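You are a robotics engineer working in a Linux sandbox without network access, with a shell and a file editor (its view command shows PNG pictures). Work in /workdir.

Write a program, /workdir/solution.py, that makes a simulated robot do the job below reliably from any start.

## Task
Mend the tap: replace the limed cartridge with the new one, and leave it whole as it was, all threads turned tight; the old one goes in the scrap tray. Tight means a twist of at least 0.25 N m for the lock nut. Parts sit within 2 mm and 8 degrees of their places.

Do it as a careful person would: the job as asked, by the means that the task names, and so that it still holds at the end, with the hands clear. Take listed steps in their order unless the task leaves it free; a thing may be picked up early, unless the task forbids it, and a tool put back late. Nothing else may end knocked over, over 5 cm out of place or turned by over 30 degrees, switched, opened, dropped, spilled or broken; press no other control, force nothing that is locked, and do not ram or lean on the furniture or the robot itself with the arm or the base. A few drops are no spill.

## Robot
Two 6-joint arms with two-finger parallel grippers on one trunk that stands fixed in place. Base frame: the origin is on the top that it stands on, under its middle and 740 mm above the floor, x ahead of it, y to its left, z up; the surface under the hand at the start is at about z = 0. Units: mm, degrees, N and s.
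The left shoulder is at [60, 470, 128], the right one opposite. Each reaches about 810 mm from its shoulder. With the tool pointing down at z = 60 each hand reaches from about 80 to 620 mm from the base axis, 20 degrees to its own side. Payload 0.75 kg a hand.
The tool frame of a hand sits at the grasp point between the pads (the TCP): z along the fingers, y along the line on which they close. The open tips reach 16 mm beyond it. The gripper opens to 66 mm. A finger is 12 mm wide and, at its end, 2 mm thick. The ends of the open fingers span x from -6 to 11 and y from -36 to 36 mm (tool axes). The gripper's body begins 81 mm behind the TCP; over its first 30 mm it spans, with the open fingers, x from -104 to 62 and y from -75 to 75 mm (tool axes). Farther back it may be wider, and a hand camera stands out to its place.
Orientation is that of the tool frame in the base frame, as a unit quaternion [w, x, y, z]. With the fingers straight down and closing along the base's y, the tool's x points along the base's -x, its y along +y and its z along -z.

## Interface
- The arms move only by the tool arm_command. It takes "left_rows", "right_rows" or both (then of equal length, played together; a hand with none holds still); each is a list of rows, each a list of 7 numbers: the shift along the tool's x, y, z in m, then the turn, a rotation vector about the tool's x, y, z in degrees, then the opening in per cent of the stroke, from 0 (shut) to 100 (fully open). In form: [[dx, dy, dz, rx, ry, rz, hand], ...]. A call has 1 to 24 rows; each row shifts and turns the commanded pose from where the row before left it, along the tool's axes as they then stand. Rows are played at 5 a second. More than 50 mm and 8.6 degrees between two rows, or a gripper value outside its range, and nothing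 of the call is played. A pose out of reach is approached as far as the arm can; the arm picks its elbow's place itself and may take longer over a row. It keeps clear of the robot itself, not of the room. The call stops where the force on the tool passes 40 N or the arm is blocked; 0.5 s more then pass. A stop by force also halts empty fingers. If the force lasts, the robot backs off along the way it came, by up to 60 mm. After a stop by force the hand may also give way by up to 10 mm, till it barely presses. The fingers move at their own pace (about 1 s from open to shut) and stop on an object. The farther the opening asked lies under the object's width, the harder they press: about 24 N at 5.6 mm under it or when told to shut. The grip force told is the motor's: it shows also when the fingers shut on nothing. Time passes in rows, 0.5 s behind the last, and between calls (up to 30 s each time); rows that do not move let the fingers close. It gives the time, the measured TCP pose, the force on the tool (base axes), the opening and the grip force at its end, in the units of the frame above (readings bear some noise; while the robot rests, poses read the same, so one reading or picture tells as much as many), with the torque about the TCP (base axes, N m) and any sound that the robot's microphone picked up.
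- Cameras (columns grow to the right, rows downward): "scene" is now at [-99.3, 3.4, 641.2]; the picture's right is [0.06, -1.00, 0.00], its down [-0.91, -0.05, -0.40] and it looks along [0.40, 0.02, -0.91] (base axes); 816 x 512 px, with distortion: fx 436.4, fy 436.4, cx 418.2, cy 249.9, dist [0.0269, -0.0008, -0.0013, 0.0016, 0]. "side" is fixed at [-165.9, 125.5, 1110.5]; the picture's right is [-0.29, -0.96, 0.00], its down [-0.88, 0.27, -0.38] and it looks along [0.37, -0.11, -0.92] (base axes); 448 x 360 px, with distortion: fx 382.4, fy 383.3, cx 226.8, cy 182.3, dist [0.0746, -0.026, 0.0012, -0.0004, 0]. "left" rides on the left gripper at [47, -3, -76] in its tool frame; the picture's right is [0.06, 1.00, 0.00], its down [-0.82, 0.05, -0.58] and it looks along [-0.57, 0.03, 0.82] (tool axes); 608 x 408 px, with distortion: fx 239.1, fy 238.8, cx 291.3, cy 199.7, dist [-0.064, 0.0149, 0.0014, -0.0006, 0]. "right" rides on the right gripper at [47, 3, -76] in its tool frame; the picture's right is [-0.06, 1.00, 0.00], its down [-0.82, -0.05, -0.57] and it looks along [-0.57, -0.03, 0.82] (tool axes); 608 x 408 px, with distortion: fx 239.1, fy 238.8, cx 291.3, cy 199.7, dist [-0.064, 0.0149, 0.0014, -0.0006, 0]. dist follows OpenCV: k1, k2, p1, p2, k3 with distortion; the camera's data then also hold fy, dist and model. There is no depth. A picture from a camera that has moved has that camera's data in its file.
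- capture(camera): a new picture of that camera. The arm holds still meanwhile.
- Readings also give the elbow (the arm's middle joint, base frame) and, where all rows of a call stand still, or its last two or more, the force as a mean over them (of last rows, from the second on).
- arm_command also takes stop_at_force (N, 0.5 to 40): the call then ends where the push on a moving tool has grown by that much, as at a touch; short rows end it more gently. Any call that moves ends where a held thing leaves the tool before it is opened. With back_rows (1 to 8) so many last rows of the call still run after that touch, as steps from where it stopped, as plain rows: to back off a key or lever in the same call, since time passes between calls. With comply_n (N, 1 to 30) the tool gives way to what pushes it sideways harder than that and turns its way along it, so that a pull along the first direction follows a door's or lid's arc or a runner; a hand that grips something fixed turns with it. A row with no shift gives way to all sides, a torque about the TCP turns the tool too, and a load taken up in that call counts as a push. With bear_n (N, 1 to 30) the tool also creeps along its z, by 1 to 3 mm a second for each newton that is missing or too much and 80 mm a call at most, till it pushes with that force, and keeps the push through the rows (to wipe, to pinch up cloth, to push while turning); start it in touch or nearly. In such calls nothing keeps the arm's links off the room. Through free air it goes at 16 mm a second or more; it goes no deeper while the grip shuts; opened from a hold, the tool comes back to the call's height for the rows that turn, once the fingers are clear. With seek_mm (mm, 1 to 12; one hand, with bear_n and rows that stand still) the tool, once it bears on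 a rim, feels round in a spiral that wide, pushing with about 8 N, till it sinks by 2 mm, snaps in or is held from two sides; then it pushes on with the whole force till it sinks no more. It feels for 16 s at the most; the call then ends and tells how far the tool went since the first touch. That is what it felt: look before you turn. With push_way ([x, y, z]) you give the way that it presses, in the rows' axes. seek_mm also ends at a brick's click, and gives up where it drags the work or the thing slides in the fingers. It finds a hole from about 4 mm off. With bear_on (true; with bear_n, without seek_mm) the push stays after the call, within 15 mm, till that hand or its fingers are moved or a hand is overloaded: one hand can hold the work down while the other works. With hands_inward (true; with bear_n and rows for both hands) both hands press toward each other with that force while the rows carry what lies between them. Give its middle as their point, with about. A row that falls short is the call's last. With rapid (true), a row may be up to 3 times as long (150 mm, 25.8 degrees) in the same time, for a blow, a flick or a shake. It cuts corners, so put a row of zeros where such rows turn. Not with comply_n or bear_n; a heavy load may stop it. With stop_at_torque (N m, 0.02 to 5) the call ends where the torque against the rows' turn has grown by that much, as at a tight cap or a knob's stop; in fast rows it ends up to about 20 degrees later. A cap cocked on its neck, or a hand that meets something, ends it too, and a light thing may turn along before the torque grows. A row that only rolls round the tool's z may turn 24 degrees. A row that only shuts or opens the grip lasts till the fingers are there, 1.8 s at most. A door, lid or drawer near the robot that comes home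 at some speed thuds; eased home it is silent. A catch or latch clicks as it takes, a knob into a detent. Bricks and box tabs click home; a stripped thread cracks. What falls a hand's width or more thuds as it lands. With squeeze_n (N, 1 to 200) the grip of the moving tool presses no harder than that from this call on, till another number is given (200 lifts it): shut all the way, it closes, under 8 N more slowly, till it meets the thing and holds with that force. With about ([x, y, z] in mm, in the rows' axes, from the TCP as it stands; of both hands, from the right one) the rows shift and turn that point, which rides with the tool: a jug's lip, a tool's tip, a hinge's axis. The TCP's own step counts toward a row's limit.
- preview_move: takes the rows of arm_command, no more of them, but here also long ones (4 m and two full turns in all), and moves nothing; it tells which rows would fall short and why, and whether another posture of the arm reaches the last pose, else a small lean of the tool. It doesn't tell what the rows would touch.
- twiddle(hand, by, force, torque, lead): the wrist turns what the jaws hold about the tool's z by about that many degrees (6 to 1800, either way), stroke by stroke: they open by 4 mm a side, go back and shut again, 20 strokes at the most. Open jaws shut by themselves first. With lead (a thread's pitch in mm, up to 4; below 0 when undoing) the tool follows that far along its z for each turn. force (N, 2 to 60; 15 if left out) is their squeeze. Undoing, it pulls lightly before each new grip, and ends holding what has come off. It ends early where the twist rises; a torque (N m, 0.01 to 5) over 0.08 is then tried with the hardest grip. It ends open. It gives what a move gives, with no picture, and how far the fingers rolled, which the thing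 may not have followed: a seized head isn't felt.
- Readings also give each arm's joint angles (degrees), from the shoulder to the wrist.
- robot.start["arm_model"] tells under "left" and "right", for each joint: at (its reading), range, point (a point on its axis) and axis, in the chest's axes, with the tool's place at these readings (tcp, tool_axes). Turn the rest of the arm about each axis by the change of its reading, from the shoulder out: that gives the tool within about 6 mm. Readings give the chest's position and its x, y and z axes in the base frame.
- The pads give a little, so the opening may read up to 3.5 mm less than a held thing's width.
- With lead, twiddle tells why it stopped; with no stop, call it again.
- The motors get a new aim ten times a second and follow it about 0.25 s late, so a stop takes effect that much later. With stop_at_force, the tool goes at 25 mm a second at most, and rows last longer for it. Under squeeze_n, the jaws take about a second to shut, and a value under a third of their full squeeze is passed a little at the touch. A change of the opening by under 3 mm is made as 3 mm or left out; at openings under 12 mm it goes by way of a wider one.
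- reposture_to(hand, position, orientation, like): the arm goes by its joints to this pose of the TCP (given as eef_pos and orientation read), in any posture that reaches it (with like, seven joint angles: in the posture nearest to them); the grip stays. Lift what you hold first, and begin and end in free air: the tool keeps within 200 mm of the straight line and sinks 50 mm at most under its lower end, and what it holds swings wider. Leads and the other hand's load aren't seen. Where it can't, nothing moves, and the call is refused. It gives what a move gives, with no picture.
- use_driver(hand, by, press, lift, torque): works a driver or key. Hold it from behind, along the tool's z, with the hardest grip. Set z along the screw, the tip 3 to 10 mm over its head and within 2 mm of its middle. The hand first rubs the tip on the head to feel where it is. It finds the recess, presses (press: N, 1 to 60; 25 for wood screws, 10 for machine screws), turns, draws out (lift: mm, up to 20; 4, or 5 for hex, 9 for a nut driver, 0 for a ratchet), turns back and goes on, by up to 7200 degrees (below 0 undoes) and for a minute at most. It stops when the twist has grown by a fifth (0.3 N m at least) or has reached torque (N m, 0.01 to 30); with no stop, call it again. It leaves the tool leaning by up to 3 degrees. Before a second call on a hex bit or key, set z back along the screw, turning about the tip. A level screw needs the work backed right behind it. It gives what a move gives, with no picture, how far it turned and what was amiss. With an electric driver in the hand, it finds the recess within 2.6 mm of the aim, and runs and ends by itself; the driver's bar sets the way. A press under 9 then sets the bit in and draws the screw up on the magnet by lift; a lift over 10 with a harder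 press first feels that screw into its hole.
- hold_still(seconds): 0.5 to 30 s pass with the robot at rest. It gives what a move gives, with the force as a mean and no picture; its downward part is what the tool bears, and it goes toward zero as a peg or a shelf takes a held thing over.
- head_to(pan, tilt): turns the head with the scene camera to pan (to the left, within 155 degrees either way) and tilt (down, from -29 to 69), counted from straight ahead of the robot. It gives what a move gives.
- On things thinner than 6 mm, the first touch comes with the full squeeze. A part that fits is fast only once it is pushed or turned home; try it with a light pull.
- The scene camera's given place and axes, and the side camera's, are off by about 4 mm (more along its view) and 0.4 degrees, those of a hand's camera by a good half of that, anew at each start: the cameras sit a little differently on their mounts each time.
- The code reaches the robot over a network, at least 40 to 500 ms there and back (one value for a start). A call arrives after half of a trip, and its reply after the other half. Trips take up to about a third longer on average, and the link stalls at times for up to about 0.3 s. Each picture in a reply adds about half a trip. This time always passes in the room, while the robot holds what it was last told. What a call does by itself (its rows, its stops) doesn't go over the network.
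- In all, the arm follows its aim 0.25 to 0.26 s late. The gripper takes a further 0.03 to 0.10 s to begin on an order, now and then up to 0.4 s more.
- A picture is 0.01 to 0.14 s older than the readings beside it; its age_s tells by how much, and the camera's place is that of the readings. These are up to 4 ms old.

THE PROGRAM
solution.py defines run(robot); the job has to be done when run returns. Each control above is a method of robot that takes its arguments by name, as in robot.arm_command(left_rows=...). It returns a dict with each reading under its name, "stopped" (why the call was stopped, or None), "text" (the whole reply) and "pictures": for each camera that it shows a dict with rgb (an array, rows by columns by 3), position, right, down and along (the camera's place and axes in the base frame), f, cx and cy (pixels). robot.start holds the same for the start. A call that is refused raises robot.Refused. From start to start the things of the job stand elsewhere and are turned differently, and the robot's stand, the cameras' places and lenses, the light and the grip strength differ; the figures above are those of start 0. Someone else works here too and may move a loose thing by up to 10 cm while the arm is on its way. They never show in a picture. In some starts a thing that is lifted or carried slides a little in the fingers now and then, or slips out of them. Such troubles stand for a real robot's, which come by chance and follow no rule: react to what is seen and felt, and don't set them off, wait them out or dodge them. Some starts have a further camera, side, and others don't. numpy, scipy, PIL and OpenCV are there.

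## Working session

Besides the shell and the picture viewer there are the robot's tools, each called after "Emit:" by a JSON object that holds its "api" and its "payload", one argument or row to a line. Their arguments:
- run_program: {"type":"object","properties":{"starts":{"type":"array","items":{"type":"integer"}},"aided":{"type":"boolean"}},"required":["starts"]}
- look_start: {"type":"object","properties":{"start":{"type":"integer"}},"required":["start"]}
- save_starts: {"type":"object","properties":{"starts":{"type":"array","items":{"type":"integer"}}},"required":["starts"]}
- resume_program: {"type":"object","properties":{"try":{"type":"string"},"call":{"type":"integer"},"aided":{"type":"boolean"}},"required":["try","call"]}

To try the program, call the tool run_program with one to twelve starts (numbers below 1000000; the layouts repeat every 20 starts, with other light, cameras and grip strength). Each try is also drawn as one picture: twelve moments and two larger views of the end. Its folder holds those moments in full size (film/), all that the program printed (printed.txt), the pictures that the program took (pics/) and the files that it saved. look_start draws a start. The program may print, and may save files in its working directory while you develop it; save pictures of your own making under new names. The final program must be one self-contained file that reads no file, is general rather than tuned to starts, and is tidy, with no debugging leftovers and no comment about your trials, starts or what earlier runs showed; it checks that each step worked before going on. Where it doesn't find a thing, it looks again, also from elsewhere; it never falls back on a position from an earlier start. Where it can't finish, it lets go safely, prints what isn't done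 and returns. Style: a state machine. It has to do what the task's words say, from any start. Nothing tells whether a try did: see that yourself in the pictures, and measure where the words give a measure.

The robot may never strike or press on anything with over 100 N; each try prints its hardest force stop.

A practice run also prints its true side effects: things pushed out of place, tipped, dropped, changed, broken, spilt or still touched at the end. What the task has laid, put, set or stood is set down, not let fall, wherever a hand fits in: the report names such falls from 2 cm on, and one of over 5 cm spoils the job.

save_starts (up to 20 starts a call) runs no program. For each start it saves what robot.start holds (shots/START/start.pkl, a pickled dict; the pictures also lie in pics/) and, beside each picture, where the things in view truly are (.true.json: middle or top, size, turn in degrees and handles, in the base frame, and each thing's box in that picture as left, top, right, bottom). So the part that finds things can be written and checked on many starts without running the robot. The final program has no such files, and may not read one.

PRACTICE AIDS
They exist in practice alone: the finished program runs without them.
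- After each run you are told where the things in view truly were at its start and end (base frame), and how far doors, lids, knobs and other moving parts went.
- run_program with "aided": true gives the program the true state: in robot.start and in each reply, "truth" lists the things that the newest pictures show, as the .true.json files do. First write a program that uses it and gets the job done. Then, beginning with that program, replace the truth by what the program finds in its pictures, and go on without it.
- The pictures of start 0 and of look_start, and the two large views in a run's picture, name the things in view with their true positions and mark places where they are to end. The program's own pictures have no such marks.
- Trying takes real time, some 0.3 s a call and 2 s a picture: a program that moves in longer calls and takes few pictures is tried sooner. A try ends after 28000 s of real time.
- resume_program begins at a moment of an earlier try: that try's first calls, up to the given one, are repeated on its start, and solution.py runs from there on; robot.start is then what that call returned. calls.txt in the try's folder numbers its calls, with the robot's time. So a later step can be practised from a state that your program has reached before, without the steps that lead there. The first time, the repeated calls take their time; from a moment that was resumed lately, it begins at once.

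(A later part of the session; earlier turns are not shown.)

```bash
cd /workdir && ls && wc -l src/*.py && cat build.py && cat ed1.py
```

```text
__pycache__
build.py
cams.pkl
dev.py
dev_old.py
dots.pkl
e10.py
e2.py
e3.py
e4.py
e5.py
e6.py
e7.py
e8.py
e9.py
ed1.py
ed2.py
ed3.py
ed4.py
ed5.py
fallen.pkl
fingers.pkl
forms.pkl
header.txt
ident.pkl
lg.sh
lib0.py
meas.pkl
meas2.pkl
mkplan.py
mont.py
pics
plan.txt
plot.py
runs
shots
show.py
solution.py
solution_v6.py
src
src_old
src_v10
src_v2
src_v3
src_v4
src_v5
src_v6
src_v7
src_v8
src_v9
start0
sv.py
t1.py
t10.py
t11.py
t12.py
t13.py
t14.py
t15.py
t16.py
t17.py
t18.py
t19.py
t2.py
t20.py
t21.py
t22.py
t23.py
t24.py
t25.py
t26.py
t27.py
t28.py
t29.py
t3.py
t30.py
t31.py
t32.py
t33.py
t34.py
t35.py
t36.py
t37.py
t38.py
t39.py
t4.py
t40.py
t41.py
t42.py
t43.py
t44.py
t45.py
t46.py
t47.py
t48.py
t49.py
t5.py
t50.py
t51.py
t52.py
t53.py
t54.py
t6.py
t60.py
t61.py
t62.py
t63.py
t7.py
t8.py
t9.py
tail_dev.py
v
vis.py
x1.py
x2.py
x3.py
x4.py
x_any.py
x_drop.py
x_edge.py
x_fall.py
x_high.py
x_hyst.py
x_press.py
x_right.py
x_sab.py
x_tap.py
x_tmp.py
  141 src/a_geom.py
  196 src/b_view.py
  287 src/c_hand.py
  451 src/d_parts.py
  191 src/e_table.py
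  735 src/f_job.py
 2001 total
"""build.py final | dev [checkpoint] [extra.py]"""
import sys,glob,os
src=open('/workdir/header.txt').read()+''.join(open(f).read() for f in sorted(glob.glob('/workdir/'+os.environ.get('SRC','src')+'/*.py')))
if sys.argv[1]=='dev':
    ck=os.path.abspath(sys.argv[2]) if len(sys.argv)>2 and sys.argv[2]!='-' else None
    src+=open('/workdir/tail_dev.py').read()+f'RESUME = {ck!r}\n'
    if len(sys.argv)>3: src+=open(sys.argv[3]).read()
compile(src,'solution.py','exec')
open('/workdir/solution.py','w').write(src)
import re
def sub(path, old, new, count=1):
    s = open(path).read()
    assert s.count(old) >= 1, (path, old)
    assert count != 1 or s.count(old) == 1, (path, old, s.count(old))
    open(path, 'w').write(s.replace(old, new))
H, J, P, T = 'src/c_hand.py', 'src/f_job.py', 'src/d_parts.py', 'src/e_table.py'
```

```bash
cd /workdir && cat src/f_job.py
```

```text
# ---------------------------------------------------------------- the job

SURVEY_VIEWS = ((0, 200, 0, 0), (-45, 188, 50, -15), (-90, 188, 0, 0), (-135, 188, 50, -15),
                (-180, 212, -20, 5), (-180, 185, 0, 0))     # yaw, height, step back and lean of the hand
TURNS = (0, 30, -30, 60, -60, 90, -90, 135, -135, 180)
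WRIST_SWING = 150.0     # the wrist rolls from this far on one side to as far on the other
THREAD_START = 82.0     # height of the nut's foot where its thread begins to take
THREAD_LENGTH = 700.0   # the nut turns by more than this before it is tight
TIGHT = 0.42            # N m beyond the wrist's friction
TIGHT_AT_LEAST = 0.32   # accepted where the fingers slip on the nut before that
SLIDE = 22.0            # how far a part can slide down in the fingers and still be held
WORKING_REACH = 560.0   # how far from its shoulder a hand works with ease
RETRIES = 11


def calibrate(hand, sightings, tap):
    """Fit the hand's joint offsets and camera mount to (view, plate's edges, lever's dots).

    Returns the worst view's error in pixels, the offsets, the mount and the tap's pose.
    """
    def softened(pixels):
        return pixels / (1 + np.abs(pixels) / 0.6) ** 0.5

    def fitted(x):
        return x[:6], CAMERA_MOUNT[hand.side] @ nudge(x[6:12]), tap @ turned([*x[12:14], 0], x[14])

    def cameras(x):
        offsets, mount, pose = fitted(x)
        return [inv(pose) @ hand.arm.pose(view.q + offsets) @ mount for view, _, _ in sightings]

    def errors(x):
        dots = x[15:].reshape(2, 3)
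        terms = [x[:6] / 2, 2 * hand.mount_errors(x[6:12]), x[12:14] / 6, x[14:15] / 0.7, (dots - usual).ravel() / 4]
        for camera, (view, edges, pixels) in zip(cameras(x), sightings):
            terms.append(softened(edge_errors(view, camera, edges)))
            if pixels is not None:
                terms.append(softened(3 * (view.project(dots, camera) - pixels).ravel()))
        return np.concatenate(terms)

    usual = np.array([[0, 5, 142.2], [0, -5, 142.2]])
    change = inv(CAMERA_MOUNT[hand.side]) @ hand.mount
    x = least_squares(errors, np.r_[np.zeros(6), change[:3, 3], rotvec(change[:3, :3]), np.zeros(3), usual.ravel()]).x
    worst = max(np.abs(edge_errors(view, camera, edges)).mean()
                for camera, (view, edges, _) in zip(cameras(x), sightings))
    return worst, *fitted(x)


class Job:
    """The state machine. Each state is a method that does one step, checks it and returns the next state."""

    def __init__(self, robot):
        self.robot = robot
        self.hands = [Hand(robot, "left"), Hand(robot, "right")]
        self.worker, self.helper = self.hands
        self.hand = self.worker
        self.parts = tap_parts()
        self.lever, self.dome, self.nut, self.ring, self.old, self.new = self.parts
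        covers = self.parts[:4]
        self.plan = ([(part, "table") for part in covers] + [(self.old, "tray"), (self.new, "tap")]
                     + [(part, "tap") for part in reversed(covers)])
        self.table = self.axis = None
        self.scene = View(robot.start["pictures"]["scene"])
        self.threaded = True
        self.wound = 0.0      # how far the nut has been screwed on
        self.relays = 0       # how often the limed cartridge has been left for the other hand
        self.failures = 0

    @property
    def part(self):
        return self.plan[0][0]

    @property
    def other_hand(self):
        return self.helper if self.hand is self.worker else self.worker

    def run(self):
        state = self.look_round
        while state is not None:
            try:
                state = state()
            except Exception as trouble:
                self.failures += 1
                print(f"Setback: {trouble}.")
                if state == self.give_up:
                    return
                if isinstance(trouble, Slip) and self.failures <= 2 * RETRIES:
                    state = self.after_slip
                else:
                    state = self.recover if self.failures <= RETRIES else self.give_up

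    # ------------------------------------------------------------ finding the bearings

    def look_round(self):
        """Find the tap, the leaflet, the tray and the new cartridge with the head's camera."""
        for pan, tilt in ((0, 60), (25, 55), (-25, 55), (0, 45), (0, 68), (None, None)):
            view = self.scene
            tap = find_tap(view)
            leaflet = None if tap is None else find_leaflet(view, tap)
            tray = find_tray(view, [250, 0], 400)
            if leaflet is not None and tray is not None:
                self.table = Table(tap, leaflet, tray, self.parts[:5], [hand.arm.shoulder for hand in self.hands])
                place = find_blue_cartridge(view, self.table)
                if place is not None:
                    self.new.pose, self.table.parts = frame(place), self.parts
                    self.worker, self.helper = sorted(self.hands, key=lambda h: norm(h.arm.shoulder - tap[:3, 3]))
                    self.hand = self.worker
                    return self.survey
            if pan is not None:
                self.robot.head_to(pan=pan, tilt=tilt)
                self.scene = self.overview()
        raise Trouble("the tap, the tray or the new cartridge is not to be seen")

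    def stand_aside(self, hand):
        side = np.sign(hand.arm.shoulder[1])
        goal = pointing_down(at_height(frame(hand.arm.shoulder), 290)[:3, 3] + [250, 0, 0], -45 * side)
        if norm(hand.position - goal[:3, 3]) > 80:
            hand.travel(goal)

    def overview(self):
        """A picture from the head's camera, with the hands out of its way."""
        for hand in self.hands:
            self.stand_aside(hand)
        return View(self.robot.capture(camera="scene")["pictures"]["scene"])

    def survey(self):
        """Look at the tap from several sides, to learn where the working hand truly is."""
        hand, table = self.worker, self.table
        self.scene = self.overview()
        for each in self.hands:
            each.find_mount()
        tap, sightings, hand.offsets = table.tap, [], np.zeros(6)
        for yaw, z, back, lean in SURVEY_VIEWS:
            goal = tap @ pointing_down(z * UP - back * unit(yaw), yaw, lean)
            if hand.joints_leaning(goal) is None:
                continue
            hand.travel(goal)
            view = hand.look()
            tracked = track_plate(view, inv(tap) @ view.pose, 24 if len(sightings) > 1 else 44)
            if tracked is not None:
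                edges, camera = tracked
                sightings.append((view, edges, find_dots(view, shifted(camera, -self.lever.seat * UP), self.lever, 10)))
                error, hand.offsets, hand.mount, tap = calibrate(hand, sightings, table.tap)
        if len(sightings) < 4:
            raise Trouble("the hand's camera does not find the tap")
        if error > 1.0 and len(sightings) > 4:
            fits = [calibrate(hand, some, table.tap) for some in itertools.combinations(sightings, len(sightings) - 1)]
            error, hand.offsets, hand.mount, tap = min(fits, key=lambda fit: fit[0])
        if error > min(1.2 + 0.4 * self.failures, 3):
            raise Trouble("the views of the tap do not agree")
        correction = tap @ inv(table.tap)
        table.tap, table.leaflet, table.tray = tap, correction @ table.leaflet, correction @ table.tray
        self.new.pose = correction @ self.new.pose
        self.axis, hand.doubt = tap, 2.5
        return self.choose

    def seated(self, part):
        return self.axis @ frame(part.seat * UP)

    def sight_on_tap(self, part, foot):
        """Look from just above at a part whose foot should be at that height on the tap."""
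        hand = self.worker
        goal = self.table.tap @ pointing_down(max(foot + part.height + 24, 150) * UP, 180)
        hand.rise(goal[2, 3])
        hand.move(goal, goal, step=15)
        view = hand.look()
        return sight_dots(view, view.pose, part, self.axis @ frame(foot * UP), 4, 2.5)

    def find_axis(self, cartridge):
        """The dots of the cartridge in the tap show the axis and the hand's height. Returns whether it is home."""
        pose = self.sight_on_tap(cartridge, cartridge.seat)
        known = cartridge.place == "tap"
        if pose is None or norm((pose - self.axis)[:2, 3]) > 7 or abs(pose[2, 3] - cartridge.seat) > 3 + 4 * known:
            return False
        if known:
            self.worker.correct_height(0.8 * (cartridge.seat - pose[2, 3]))
        self.axis = turned(pose[:3, 3] * [1, 1, 0], yaw_of(self.table.tap))
        return abs(wrap(yaw_of(pose) - yaw_of(self.axis))) < 7

    # ------------------------------------------------------------ choosing what comes next

    def choose(self):
        """The next state follows from where the part in turn is and where it has to go."""
        if not self.plan:
            return self.finish
        part, goal = self.plan[0]
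        if part.place == goal:
            print(f"The {part.name} is {'in' if goal == 'tray' else 'on'} the {goal}.")
            self.plan.pop(0)
            self.failures = 0
            self.change_hands(self.worker)
            return self.choose
        if part.place == "hand":
            ready = self.hand is self.worker and not part.tipped
            return self.scrap if goal == "tray" else self.fit if goal == "tap" and ready else self.park
        if part.place == "table":
            return self.fetch
        self.change_hands(self.worker)
        return self.unscrew if part is self.nut and self.threaded else self.pull

    def recover(self):
        """Get the hand into free air."""
        if self.axis is None:
            return self.look_round
        hand = self.hand
        if hand.load is None:
            hand.grip(max(hand.opening, hand.width + 14))
        hand.rise()
        place = self.part.place if self.plan else None
        if place == "table" or (place == "loose on the tap" and self.failures % 3 == 0):
            return self.search_table
        return self.search_tap if place == "unknown" else self.choose

    def after_slip(self):
        """A cartridge may still hang by its stem; else the part has come down below the hand."""
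        hand = self.hand
        part, hand.load = hand.load, None
        hand.grip(0)
        if part.cap and abs(hand.width - 2 * STEM_HALF) < 4:
            part.place, part.held[2, 3] = "hand", part.height + 4
            hand.load, hand.clasp = part, hand.width
            return self.recover
        part.place, part.pose = "table", at_height(levelled(hand.pose @ part.held), 0)
        place = part.pose[:3, 3]
        hand.grip(max(hand.width + 14, part.width + 6))
        hand.rise(max(hand.position[2] + 10, TRAVEL + 15))
        return self.search_tap if norm(place - self.axis[:3, 3]) < 25 else self.search_table

    def search_tap(self):
        """The lever or a cartridge may be down, caught higher up, or off. A round part is felt for round the stem."""
        self.change_hands(self.worker)
        hand, part = self.hand, self.part
        part.form = part.forms[0]
        self.threaded |= part is self.nut and self.failures > RETRIES / 2
        poses = [self.axis @ frame((THREAD_START + 4 if part is self.nut else part.seat) * UP)]
        if part.dots:
            hand.grip(STROKE)
            hand.travel(self.table.tap @ pointing_down((TRAVEL + 15) * UP, 180))
            view = hand.look()
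            poses = [sight_dots(view, view.pose, part, poses[0], 4, 3),
                     sight(view, view.pose, part, self.axis @ frame((part.catch - 4) * UP), 25 if part.cap else 5, 4)]
        for pose, leeway in zip(poses, (7, 30 if part.cap else 7)):
            if pose is not None and norm((pose - self.axis)[:2, 3]) < leeway and tilt_of(pose) < 35:
                part.place, part.pose = "loose on the tap", pose
                return self.choose
        return self.search_table

    def search_table(self):
        """See where on the table a part has come to rest, and which way up. The limed one may be in the tray."""
        part = self.part
        if part is self.old and self.in_tray():
            part.place = "tray"
        else:
            self.locate(part)
        return self.choose

    def finish(self):
        for hand in self.hands:
            self.stand_aside(hand)
        print("The tap is mended.")

    def give_up(self):
        """Stand what is held on the table, clear the hands away and tell what is left."""
        left = ", ".join(f"{part.name} to the {goal}" for part, goal in self.plan)
        print(f"Not done: {left}.")
        hand = self.hand
        try:
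            if hand.load is not None and hand.width >= 3:
                self.set_down(self.table.free_spot(hand.load, [(hand, inv(hand.load.held))]))
        finally:
            hand.load = None
            hand.grip(STROKE)
        for hand in self.hands:
            self.stand_aside(hand)

    # ------------------------------------------------------------ taking parts

    def close_on(self, part, pose):
        """Shut the fingers on the part at that pose, and check that they have it."""
        hand = self.hand
        hand.grip(0)
        if abs(hand.width - part.width) > 3:
            raise Trouble(f"the fingers missed the {part.name}")
        part.held = inv(hand.pose) @ pose
        part.held[1, 3], hand.clasp = 0.0, hand.width

    def reach_round(self, part, goal):
        """Bring the open fingers round a part on the tap."""
        hand = self.hand
        hand.grip(part.width + 18)
        if norm((hand.position - goal[:3, 3])[:2]) > 30:
            hand.travel(goal)
        if hand.position[2] > goal[2, 3] + 20:
            hand.move(at_height(goal, max(goal[2, 3] + 35, 150)), step=15)
            clear = hand.feel(shifted(goal, 6 * UP))
        else:
            clear = not hand.move(goal)
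        if not (clear and hand.lower(goal[:3, 3])):
            raise Trouble(f"the fingers ran into the {part.name}")

    def pull(self):
        """Lift a loose part off the tap."""
        hand, part = self.hand, self.part
        if part is self.ring and self.old.place == "tap":
            self.find_axis(self.old)
        pose = self.seated(part) if part.pose is None else part.pose
        self.reach_round(part, pose @ part.grasp())
        self.close_on(part, pose)
        hand.load = part
        clear = shifted(hand.pose, (part.catch - pose[2, 3] + 8) * UP)
        if not hand.feel(clear, force=16, step=5):
            hand.load = None
            self.threaded |= part is self.nut
            raise Trouble(f"the {part.name} does not come off")
        if part is self.ring and self.came_along(self.old, hand.pose @ part.held @ inv(pose)):
            hand.bear(3, 36)
            hand.load, part.form.grip = None, part.grip + 1.5
            raise Trouble("the cartridge came up with the ring")
        part.place, part.pose = "hand", None
        hand.rise()
        return self.choose
< truncated lines 323-421 >
...)[:3, 3]
            hidden = self.table.gap(apply(part.pose, np.linspace(part.height * UP, eye, 8)), part).min() < 5
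            regrasp = lean != 0 or (bool(part.dots) and abs(turn) > 20)
            cost = abs(turn) / 10 + 0.8 * abs(lean) + 10 * regrasp + 30 * hidden + 6 * max(0, 9 - room)
            options.append((cost, grasp))
        for _, grasp in sorted(options, key=lambda option: option[0]):
            if self.hand.reaches(part.pose @ grasp):
                return grasp
        self.change_hands(self.other_hand)
        raise Trouble(f"the {part.name} is out of reach")

    def see_again(self, view, part, reach, turn=25):
        """Better a part's pose. One that stands has to be seen where it was; one that lies was just made sure of."""
        pose = sight(view, view.pose, part, part.pose, reach, 2 + self.hand.doubt)
        if pose is not None and abs(wrap(yaw_of(pose) - yaw_of(part.pose))) <= (25 if part.pieces else turn):
            part.pose = pose
        elif not part.pieces:
            raise Trouble(f"the {part.name} is no longer where it was")

    def fetch(self):
        """Find a part on the table and pick it up; a fallen one so that it can be stood up, if there is room to."""
        hand, part = self.hand, self.part
        view = self.hover(part.pose[:3, 3], yaw_of(part.pose) + 180, 40 if part.handle > 40 else -26)
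        if view is None:
            self.change_hands(self.other_hand)
            raise Trouble(f"the {part.name} is out of sight")
        self.see_again(view, part, 14 + 2 * hand.doubt + 20 * bool(part.dots), 180)
        opening = min(STROKE, part.width + 18)
        to_right = part.tipped and part is not self.old and hand is self.worker and all(
            hand.reaches(pose) and self.table.room_for_hand(pose, opening, part) > 4
            for pose in part.pose @ part.righting())
        grasp = part.righting()[0] if to_right else self.best_grasp(part, opening)

        def over(lift):
            return part.pose @ frame(lift * UP) @ grasp

        def come_down(lift):
            if not hand.feel(over(lift), step=min(lift, 15)):
                raise Trouble(f"something is in the way to the {part.name}")

        high = max(part.height + TIPS + 22 - part.grip, 45)
        hand.travel(over(high))
        come_down(high)
        self.see_again(hand.look(), part, 8 + hand.doubt)
        if (part.tipped or part.handle) and self.failures % 2 and self.table.room_for_hand(over(0), opening, part) < -2:
            self.drag_clear(part, over(0))
            raise Trouble(f"the {part.name} lay too close to its neighbour")
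        hand.grip(opening)
        come_down(part.height + TIPS + 4 - part.grip)
        self.see_again(hand.look(), part, 3 + hand.doubt / 2)
        come_down(7)
        goal = over(0)[:3, 3]
        hand.lower(goal - 12 * UP * (part.height < TIPS))
        if hand.position[2] > goal[2] + 2 + hand.doubt:
            raise Trouble(f"the fingers ran into the {part.name}")
        self.close_on(part, part.pose)
        hand.load, part.place = part, "hand"
        if to_right:
            return self.turn_over
        self.step_clear(part)
        hand.rise()
        return self.choose

    def swing(self, form, spot, *stations):
        """Take the pads through stations of a form's swing over a spot, from the first of them, where they are."""
        way = np.vstack([np.linspace(start, end, 2 + int(abs(start[2] - end[2]) / 8))[1:]
                         for start, end in zip(stations, stations[1:])])
        if self.hand.move(*(spot @ form.station(*station) for station in way), step=6):
            raise Trouble(f"there is no room to turn the {form.name} over")

    def turn_over(self):
        """Swing the wrist round a fallen part and set it down; take it anew till it stands as it should."""
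        hand, part = self.hand, self.part
        while True:
            form, spot, (x, _, lean) = part.form, part.pose, part.swing[-1]
            self.swing(form, spot, (0, form.grip - PADS[2], form.swing[0][2]), *form.swing)
            hand.lower(apply(spot, [x, 0, 0]), PADS)
            part.form, part.place, hand.load = part.forms[form.becomes], "table", None
            part.pose, low = spot @ frame([x, 0, 0]), apply(inv(spot) @ hand.pose, PADS)[2]
            hand.grip(hand.width + 12)
            if not part.tipped:
                break
            self.swing(form, spot, (x, low, lean), *reversed(form.swing))
            hand.lower(apply(part.pose, (part.grip - PADS[2]) * UP), PADS)
            self.close_on(part, part.pose)
            hand.load, part.place = part, "hand"
        up, out, _ = 35 * unit(-lean)
        self.swing(form, spot, (x, low, lean), (x + out, low + up, lean), (x + out, low + 60, 0))
        self.locate(part)
        if part.tipped:
            raise Trouble(f"the {part.name} has not stayed upright")
        return self.choose

    def step_clear(self, part):
        """Draw a part that was just taken from beside or under its neighbour."""
        if self.table.room_round(part, 20) < 6:
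            self.hand.move(shifted(self.hand.pose, 9 * self.table.way_out(part, 20) + 3 * UP), step=3)

    def drag_clear(self, part, grasp):
        """Where the fingers have no room beside a part, set their shut tips on its shoulder and draw it away."""
        hand, way = self.hand, self.table.way_out(part, 4)
        goal = shifted(grasp, (part.height - 6 + TIPS - part.grip) * UP - 0.45 * part.radius * way)
        hand.grip(0)
        hand.feel(shifted(goal, (10 + hand.doubt) * UP))
        hand.lower(goal[:3, 3])
        hand.move(shifted(hand.pose, 30 * way), step=4, stop_at_force=25)
        hand.rise()

    # ------------------------------------------------------------ putting parts away

    def measure_held(self, part):
        """See how the part sits in the fingers. Returns whether it was made out."""
        if part.tipped:
            return False
        hand = self.hand
        view = hand.look()
        lean = math.degrees(math.atan2(-part.held[0, 2], -part.held[2, 2]))
        guess = frame(part.held[:3, 3], rot([0, lean, 0]) @ np.diag([1.0, -1, -1]))
        if part.dots:
            pose = (sight_cartridge if part is self.new else sight_dots)(view, hand.mount, part, guess, 10, 6)
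        else:
            pose = sight_round(view, hand.mount, part, guess, 5, 4, tilts=(0, -6, 6, -12, 12))
        if pose is None or abs(apply(pose, part.grip * UP)[1]) > 4:
            return False
        if part.dots and turn_between(pose, part.held) > 35:
            return False
        turn = heading(part.held[:3, 0])
        part.held = pose if part.dots or abs(turn) > 25 else pose @ turned((0, 0, 0), -turn)
        return True

    def set_down(self, spot):
        """Stand the held part on a spot, and let go."""
        hand = self.hand
        part = hand.load
        goal = spot @ inv(part.held)
        if not hand.reaches(goal):
            goal = spot @ inv(frame(part.held[:3, 3], np.diag([1.0, -1, -1])))
        hand.travel(goal)
        if hand.feel(shifted(goal, (7 + hand.doubt) * UP), step=12):
            hand.lower(spot[:3, 3] - (12 + 1.5 * hand.doubt) * UP, part.held[:3, 3])
        if self.foot() > spot[2, 3] + min(part.height, SLIDE) + 1.5 * hand.doubt:
            self.table.litter.append(spot[:3, 3])
            raise Trouble(f"something lies where the {part.name} was to stand")
        part.pose, part.place, hand.load = at_height(levelled(hand.pose @ part.held), spot[2, 3]), "table", None
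        if not part.dots:
            part.pose = turned(part.pose[:3, 3], yaw_of(spot))
        hand.grip(part.width + 18)
        hand.rise()

    def leave_for(self, taker):
        """Stand the held part on a free spot where that hand can take it, and stand it up if it has fallen."""
        hand, part = self.hand, self.part
        grasps = part.righting() if part.tipped and taker is hand else [part.grasp()]
        grips = [(hand, inv(part.held))] + [(taker, grasp) for grasp in grasps]
        self.set_down(self.table.free_spot(part, grips, TURNS if part.tipped or taker is not hand else (0,)))
        self.change_hands(taker)

    def park(self):
        """Stand the held part on the table, for the working hand."""
        self.measure_held(self.part)
        self.leave_for(self.worker)
        if self.part.tipped:
            raise Trouble(f"the {self.part.name} has yet to be stood up")
        return self.choose

    def landing(self):
        """Where in the tray the hand can stand the cartridge that it holds, or None."""
        hand, part, tray = self.hand, self.old, self.table.tray
        nearer = unit(heading(hand.arm.shoulder - tray[:3, 3]))
        for shift, turn in itertools.product((0, 18), TURNS):
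            spot = turned(tray[:3, 3] + shift * nearer + TRAY_FLOOR * UP, yaw_of(self.table.tap) + turn)
            spot = spot @ frame([-0.3 * part.handle, 0, 0])
            goal = spot @ inv(part.held)
            if hand.reaches(shifted(goal, -15 * nearer)) and self.table.room_for_hand(goal, STROKE, "tray") > 20:
                return spot
        return None

    def scrap(self):
        """Stand the limed cartridge in the tray, or leave it where the other hand can take it."""
        hand, part, table = self.hand, self.old, self.table
        self.measure_held(part)
        for _ in range(4):
            spot = self.landing()
            if spot is None:
                self.leave_for(self.other_hand)
                self.relays += 1
                if self.relays > 2:
                    raise Trouble("neither hand reaches the tray")
                return self.choose
            hand.travel(spot @ inv(part.held))
            tray = find_tray(hand.look(), spot[:3, 3], 130)
            if tray is None:
                self.look_for_tray()
                continue
            moved = norm((tray[:3, 3] - table.tray[:3, 3])[:2])
            if moved < 12 + 1.5 * hand.doubt:
                self.set_down(spot)
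                return self.check_tray
            table.tray = tray
        raise Trouble("the tray is not to be found")

    def in_tray(self):
        """Look into the tray for the limed cartridge."""
        hand, table = self.hand, self.table
        for _ in range(2):
            view = self.hover(table.tray[:3, 3], yaw_of(hand.pose)) or hand.look()
            tray = find_tray(view, table.tray[:3, 3], 130)
            if tray is not None:
                table.tray = tray
                return something_in(view, tray)
            self.look_for_tray()
        return False

    def check_tray(self):
        if not self.in_tray():
            raise Trouble("the limed cartridge is not in the tray")
        self.old.place = "tray"
        return self.choose

    def look_for_tray(self):
        tray = find_tray(self.overview(), [250, 0], 400)
        if tray is not None:
            self.table.tray = tray

    def change_hands(self, hand):
        if hand is not self.hand:
            self.stand_aside(self.hand)
            self.hand = hand

    # ------------------------------------------------------------ putting parts on

    def foot(self):
        """How high the held part's foot is."""
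        return (self.hand.pose @ self.part.held)[2, 3]

    def fit(self):
        """Lower the held part on to the tap, feeling for the way where it catches."""
        hand, part = self.hand, self.part
        hand.travel(self.seated(part) @ part.grasp())
        if not self.measure_held(part) or tilt_of(part.held) > 9 or abs(wrap(heading(part.held[:3, 0]))) > 28:
            self.park()
            raise Trouble(f"the {part.name} has to be taken anew")
        rest = THREAD_START if part is self.nut else part.seat
        point, axis = part.held[:3, 3], self.axis[:3, 3]
        hand.travel(self.seated(part) @ inv(part.held))
        for over in (25, 9):
            if self.foot() > part.catch + over + 2:
                hand.feel(self.axis @ frame((part.catch + over) * UP) @ inv(part.held), step=5)
        hand.lower(axis + (part.catch + 2) * UP, point)
        for attempt in range(7):
            twist = 12 if part is self.nut else min(1.5 * attempt, 3 if part is self.lever else 8)
            hand.grope(axis, point, 2 + 0.5 * attempt, twist)
            if self.foot() < part.catch - 2.5:
                hand.lower(axis + (rest - 2) * UP, point)
            if self.foot() < rest + part.slack:
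                break
        else:
            hand.rise()
            if self.failures:
                self.park()
            raise Trouble(f"the {part.name} does not go on")
        if part.dots:
            hand.bear(10 if part is self.lever else 5, 6)
        hand.load, part.pose, part.place = None, self.axis @ frame(max(rest, self.foot()) * UP), "loose on the tap"
        hand.grip(part.width + 16)
        if part is self.nut:
            self.wound = 0.0
            return self.tighten
        return self.inspect

    def inspect(self):
        """The dots show whether the cartridge or the lever is down in its place and turned as it should be."""
        part = self.part
        if part is self.new and not self.find_axis(part):
            raise Trouble("the new cartridge is not in its place")
        if part is self.lever:
            pose = self.sight_on_tap(part, part.seat)
            if pose is None or pose[2, 3] > part.seat + 3 or abs(wrap(yaw_of(pose) - yaw_of(self.axis))) > 7:
                raise Trouble("the lever is not in its place")
        part.place, part.pose = "tap", None
        return self.choose

    def twist(self, by):
        """Roll the wrist a little, and read the twist that then stands."""
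        self.hand.send([[0, 0, 0, 0, 0, by]] + [[0] * 6] * 3)
        return self.hand.moment[2]

    def tighten(self):
        """Screw the lock nut down in strokes of the wrist, till the twist shows that it is tight."""
        hand, nut = self.hand, self.nut
        start = WRIST_SWING * np.sign(hand.arm.axes[5, 2])
        self.threaded, idle = True, []
        for stroke in range(8):
            self.regrip_nut(start, max(THREAD_START - self.wound / 270, nut.seat))
            stopped = hand.roll(2 * WRIST_SWING - 36, 12, bear_n=2, stop_at_torque=0.25)
            self.wound += abs(hand.q[5] - start)
            if not stopped:
                idle.append(self.twist(3))
                continue
            friction, twists = np.clip(np.median(idle or [0.1]), 0.0, 0.25), [0.0]
            while len(twists) < 13 and twists[-1] < TIGHT:
                twists.append(self.twist(3) - friction)
            if twists[-1] < TIGHT and np.median(twists[-5:]) < TIGHT_AT_LEAST:
                continue
            self.twist(-2)
            hand.grip(nut.width + 18)
            if self.wound < THREAD_LENGTH:
                break
            nut.place, nut.pose = "tap", None
            return self.choose
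        raise Trouble("the lock nut does not screw home")


def run(robot):
    Job(robot).run()
```

```bash
cd /workdir && sed -n 320,424p src/f_job.py
```

```text
        part.place, part.pose = "hand", None
        hand.rise()
        return self.choose

    def came_along(self, cartridge, lift):
        """Whether the cartridge's dots are seen where they would be if it had been lifted too."""
        view = self.hand.look()
        guess = lift @ self.seated(cartridge)
        pose = sight_dots(view, view.pose, cartridge, guess, 4, 4)
        return pose is not None and norm((pose - guess)[:3, 3]) < 6 and turn_between(pose, guess) < 20

    def wrist_at(self, angle, z):
        """The pose on the tap's axis at that height, with the wrist's roll at that angle."""
        hand = self.hand
        goal = self.axis @ pointing_down(z * UP, -90)
        sense = np.sign(hand.arm.axes[5, 2])
        return goal @ frame(axes=rot([0, 0, -sense * (angle - hand.joints_for(goal)[5])]))

    def regrip_nut(self, angle, foot):
        """Open, roll the wrist to that angle and take the nut again."""
        hand, nut = self.hand, self.nut
        goal = self.wrist_at(angle, foot + nut.grip)
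        if hand.position[2] < goal[2, 3] + 20:
            hand.grip(nut.width + 18)
            hand.roll(-np.sign(hand.arm.axes[5, 2]) * (angle - hand.q[5]), 23)
        self.reach_round(nut, goal)
        self.close_on(nut, self.axis @ frame(foot * UP))

    def unscrew(self):
        """Turn the lock nut off its thread in strokes of the wrist."""
        hand, nut = self.hand, self.nut
        self.find_axis(self.new if self.new.place == "tap" else self.old)
        for stroke in range(5):
            self.regrip_nut(WRIST_SWING * -np.sign(hand.arm.axes[5, 2]), min(nut.seat + stroke, THREAD_START))
            if stroke == 0:
                hand.roll(-40, 4)
            hand.roll(-2 * WRIST_SWING + 40 * (stroke == 0), 16)
        hand.grip(nut.width + 18)
        nut.pose, self.threaded = self.axis @ frame(THREAD_START * UP), False
        return self.pull

    def hover(self, place, yaw, aside=-26):
        """Bring the hand's camera over or beside a place. Returns the picture, or None if there is no way to."""
        hand = self.hand
        hand.grip(STROKE)
        ways = itertools.product((-26, 0, 40, 90), TURNS)
        for back, turn in sorted(ways, key=lambda way: 2 * abs(way[0] - aside) + abs(way[1])):
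            q = hand.joints_leaning(pointing_down([*place[:2], TRAVEL], yaw + turn) @ frame([back, 0, 0]))
            if q is None or abs(q[5]) > ROLL_LIMIT:
                continue
            goal = hand.arm.pose(q + hand.offsets)
            _, down, ahead = apply(inv(goal @ hand.mount), place)
            if abs(down) < 0.66 * ahead and self.table.room_for_hand(goal, STROKE) > 12:
                try:
                    hand.travel(goal)
                except Trouble:
                    return None
                return hand.look()
        return None

    def hand_for(self, place):
        """The working hand, unless the place is far for it and nearer for the other."""
        own, other = (norm((place - hand.arm.shoulder)[:2]) for hand in (self.worker, self.helper))
        return self.helper if own > max(other, WORKING_REACH) else self.worker

    def likely_places(self, part):
        """Where a part was last, where the head's camera sees something new, and where the tap may hide it."""
        yield part.pose[:3, 3]
        yield from self.table.new_things(self.scene, self.overview(), part)
        yield from apply(self.table.tap, circle(80, 0, 5))

    def locate(self, part):
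        """Look for a part in all its forms, till views from two sides agree on its form and pose."""
        usual = yaw_of(part.pose)
        for place in filter(self.table.is_near, self.likely_places(part)):
            self.change_hands(self.hand_for(place))
            hand, seen, aside = self.hand, [], 40
            for looks, turn in enumerate((180, 250, 110, 0, 180)):
                view = self.hover(place, usual + turn, aside) if seen or looks < 2 else None
                if view is None:
                    break
                self.table.hide_known(view, part)
                form, pose = identify(view, part.forms, turned(place * [1, 1, 0], usual), hand.doubt)
                if form is None or not self.table.is_free_for(part, form, pose):
                    continue
                if any(form is same and agree(form, pose, other, hand.doubt) for same, other in seen):
                    part.form, part.place, part.pose = form, "table", pose
                    return
                seen.append((form, pose))
                place, aside = pose[:3, 3], 40 if abs(form.handle) > 40 else -26
        part.place = "unknown"
        raise Trouble(f"the {part.name} is not to be found")

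    def best_grasp(self, part, opening):
        """The usual grasp on a part, or one that is turned or leans as far as it takes to have room and reach."""
        options = []
        for turn, lean in itertools.product(range(-170, 181, 10), (0, 12, -12, 24, -24)):
            if abs(unit(turn)[1]) > (0.1 if part.tipped == 90 else 0.7 if part.handle else 1):
                continue
            grasp = part.grasp(turn, lean)
            room = self.table.room_for_hand(part.pose @ grasp, opening, part)
            eye = (frame(45 * UP) @ grasp @ self.hand.mount)[:3, 3]
            hidden = self.table.gap(apply(part.pose, np.linspace(part.height * UP, eye, 8)), part).min() < 5
            regrasp = lean != 0 or (bool(part.dots) and abs(turn) > 20)
            cost = abs(turn) / 10 + 0.8 * abs(lean) + 10 * regrasp + 30 * hidden + 6 * max(0, 9 - room)
```

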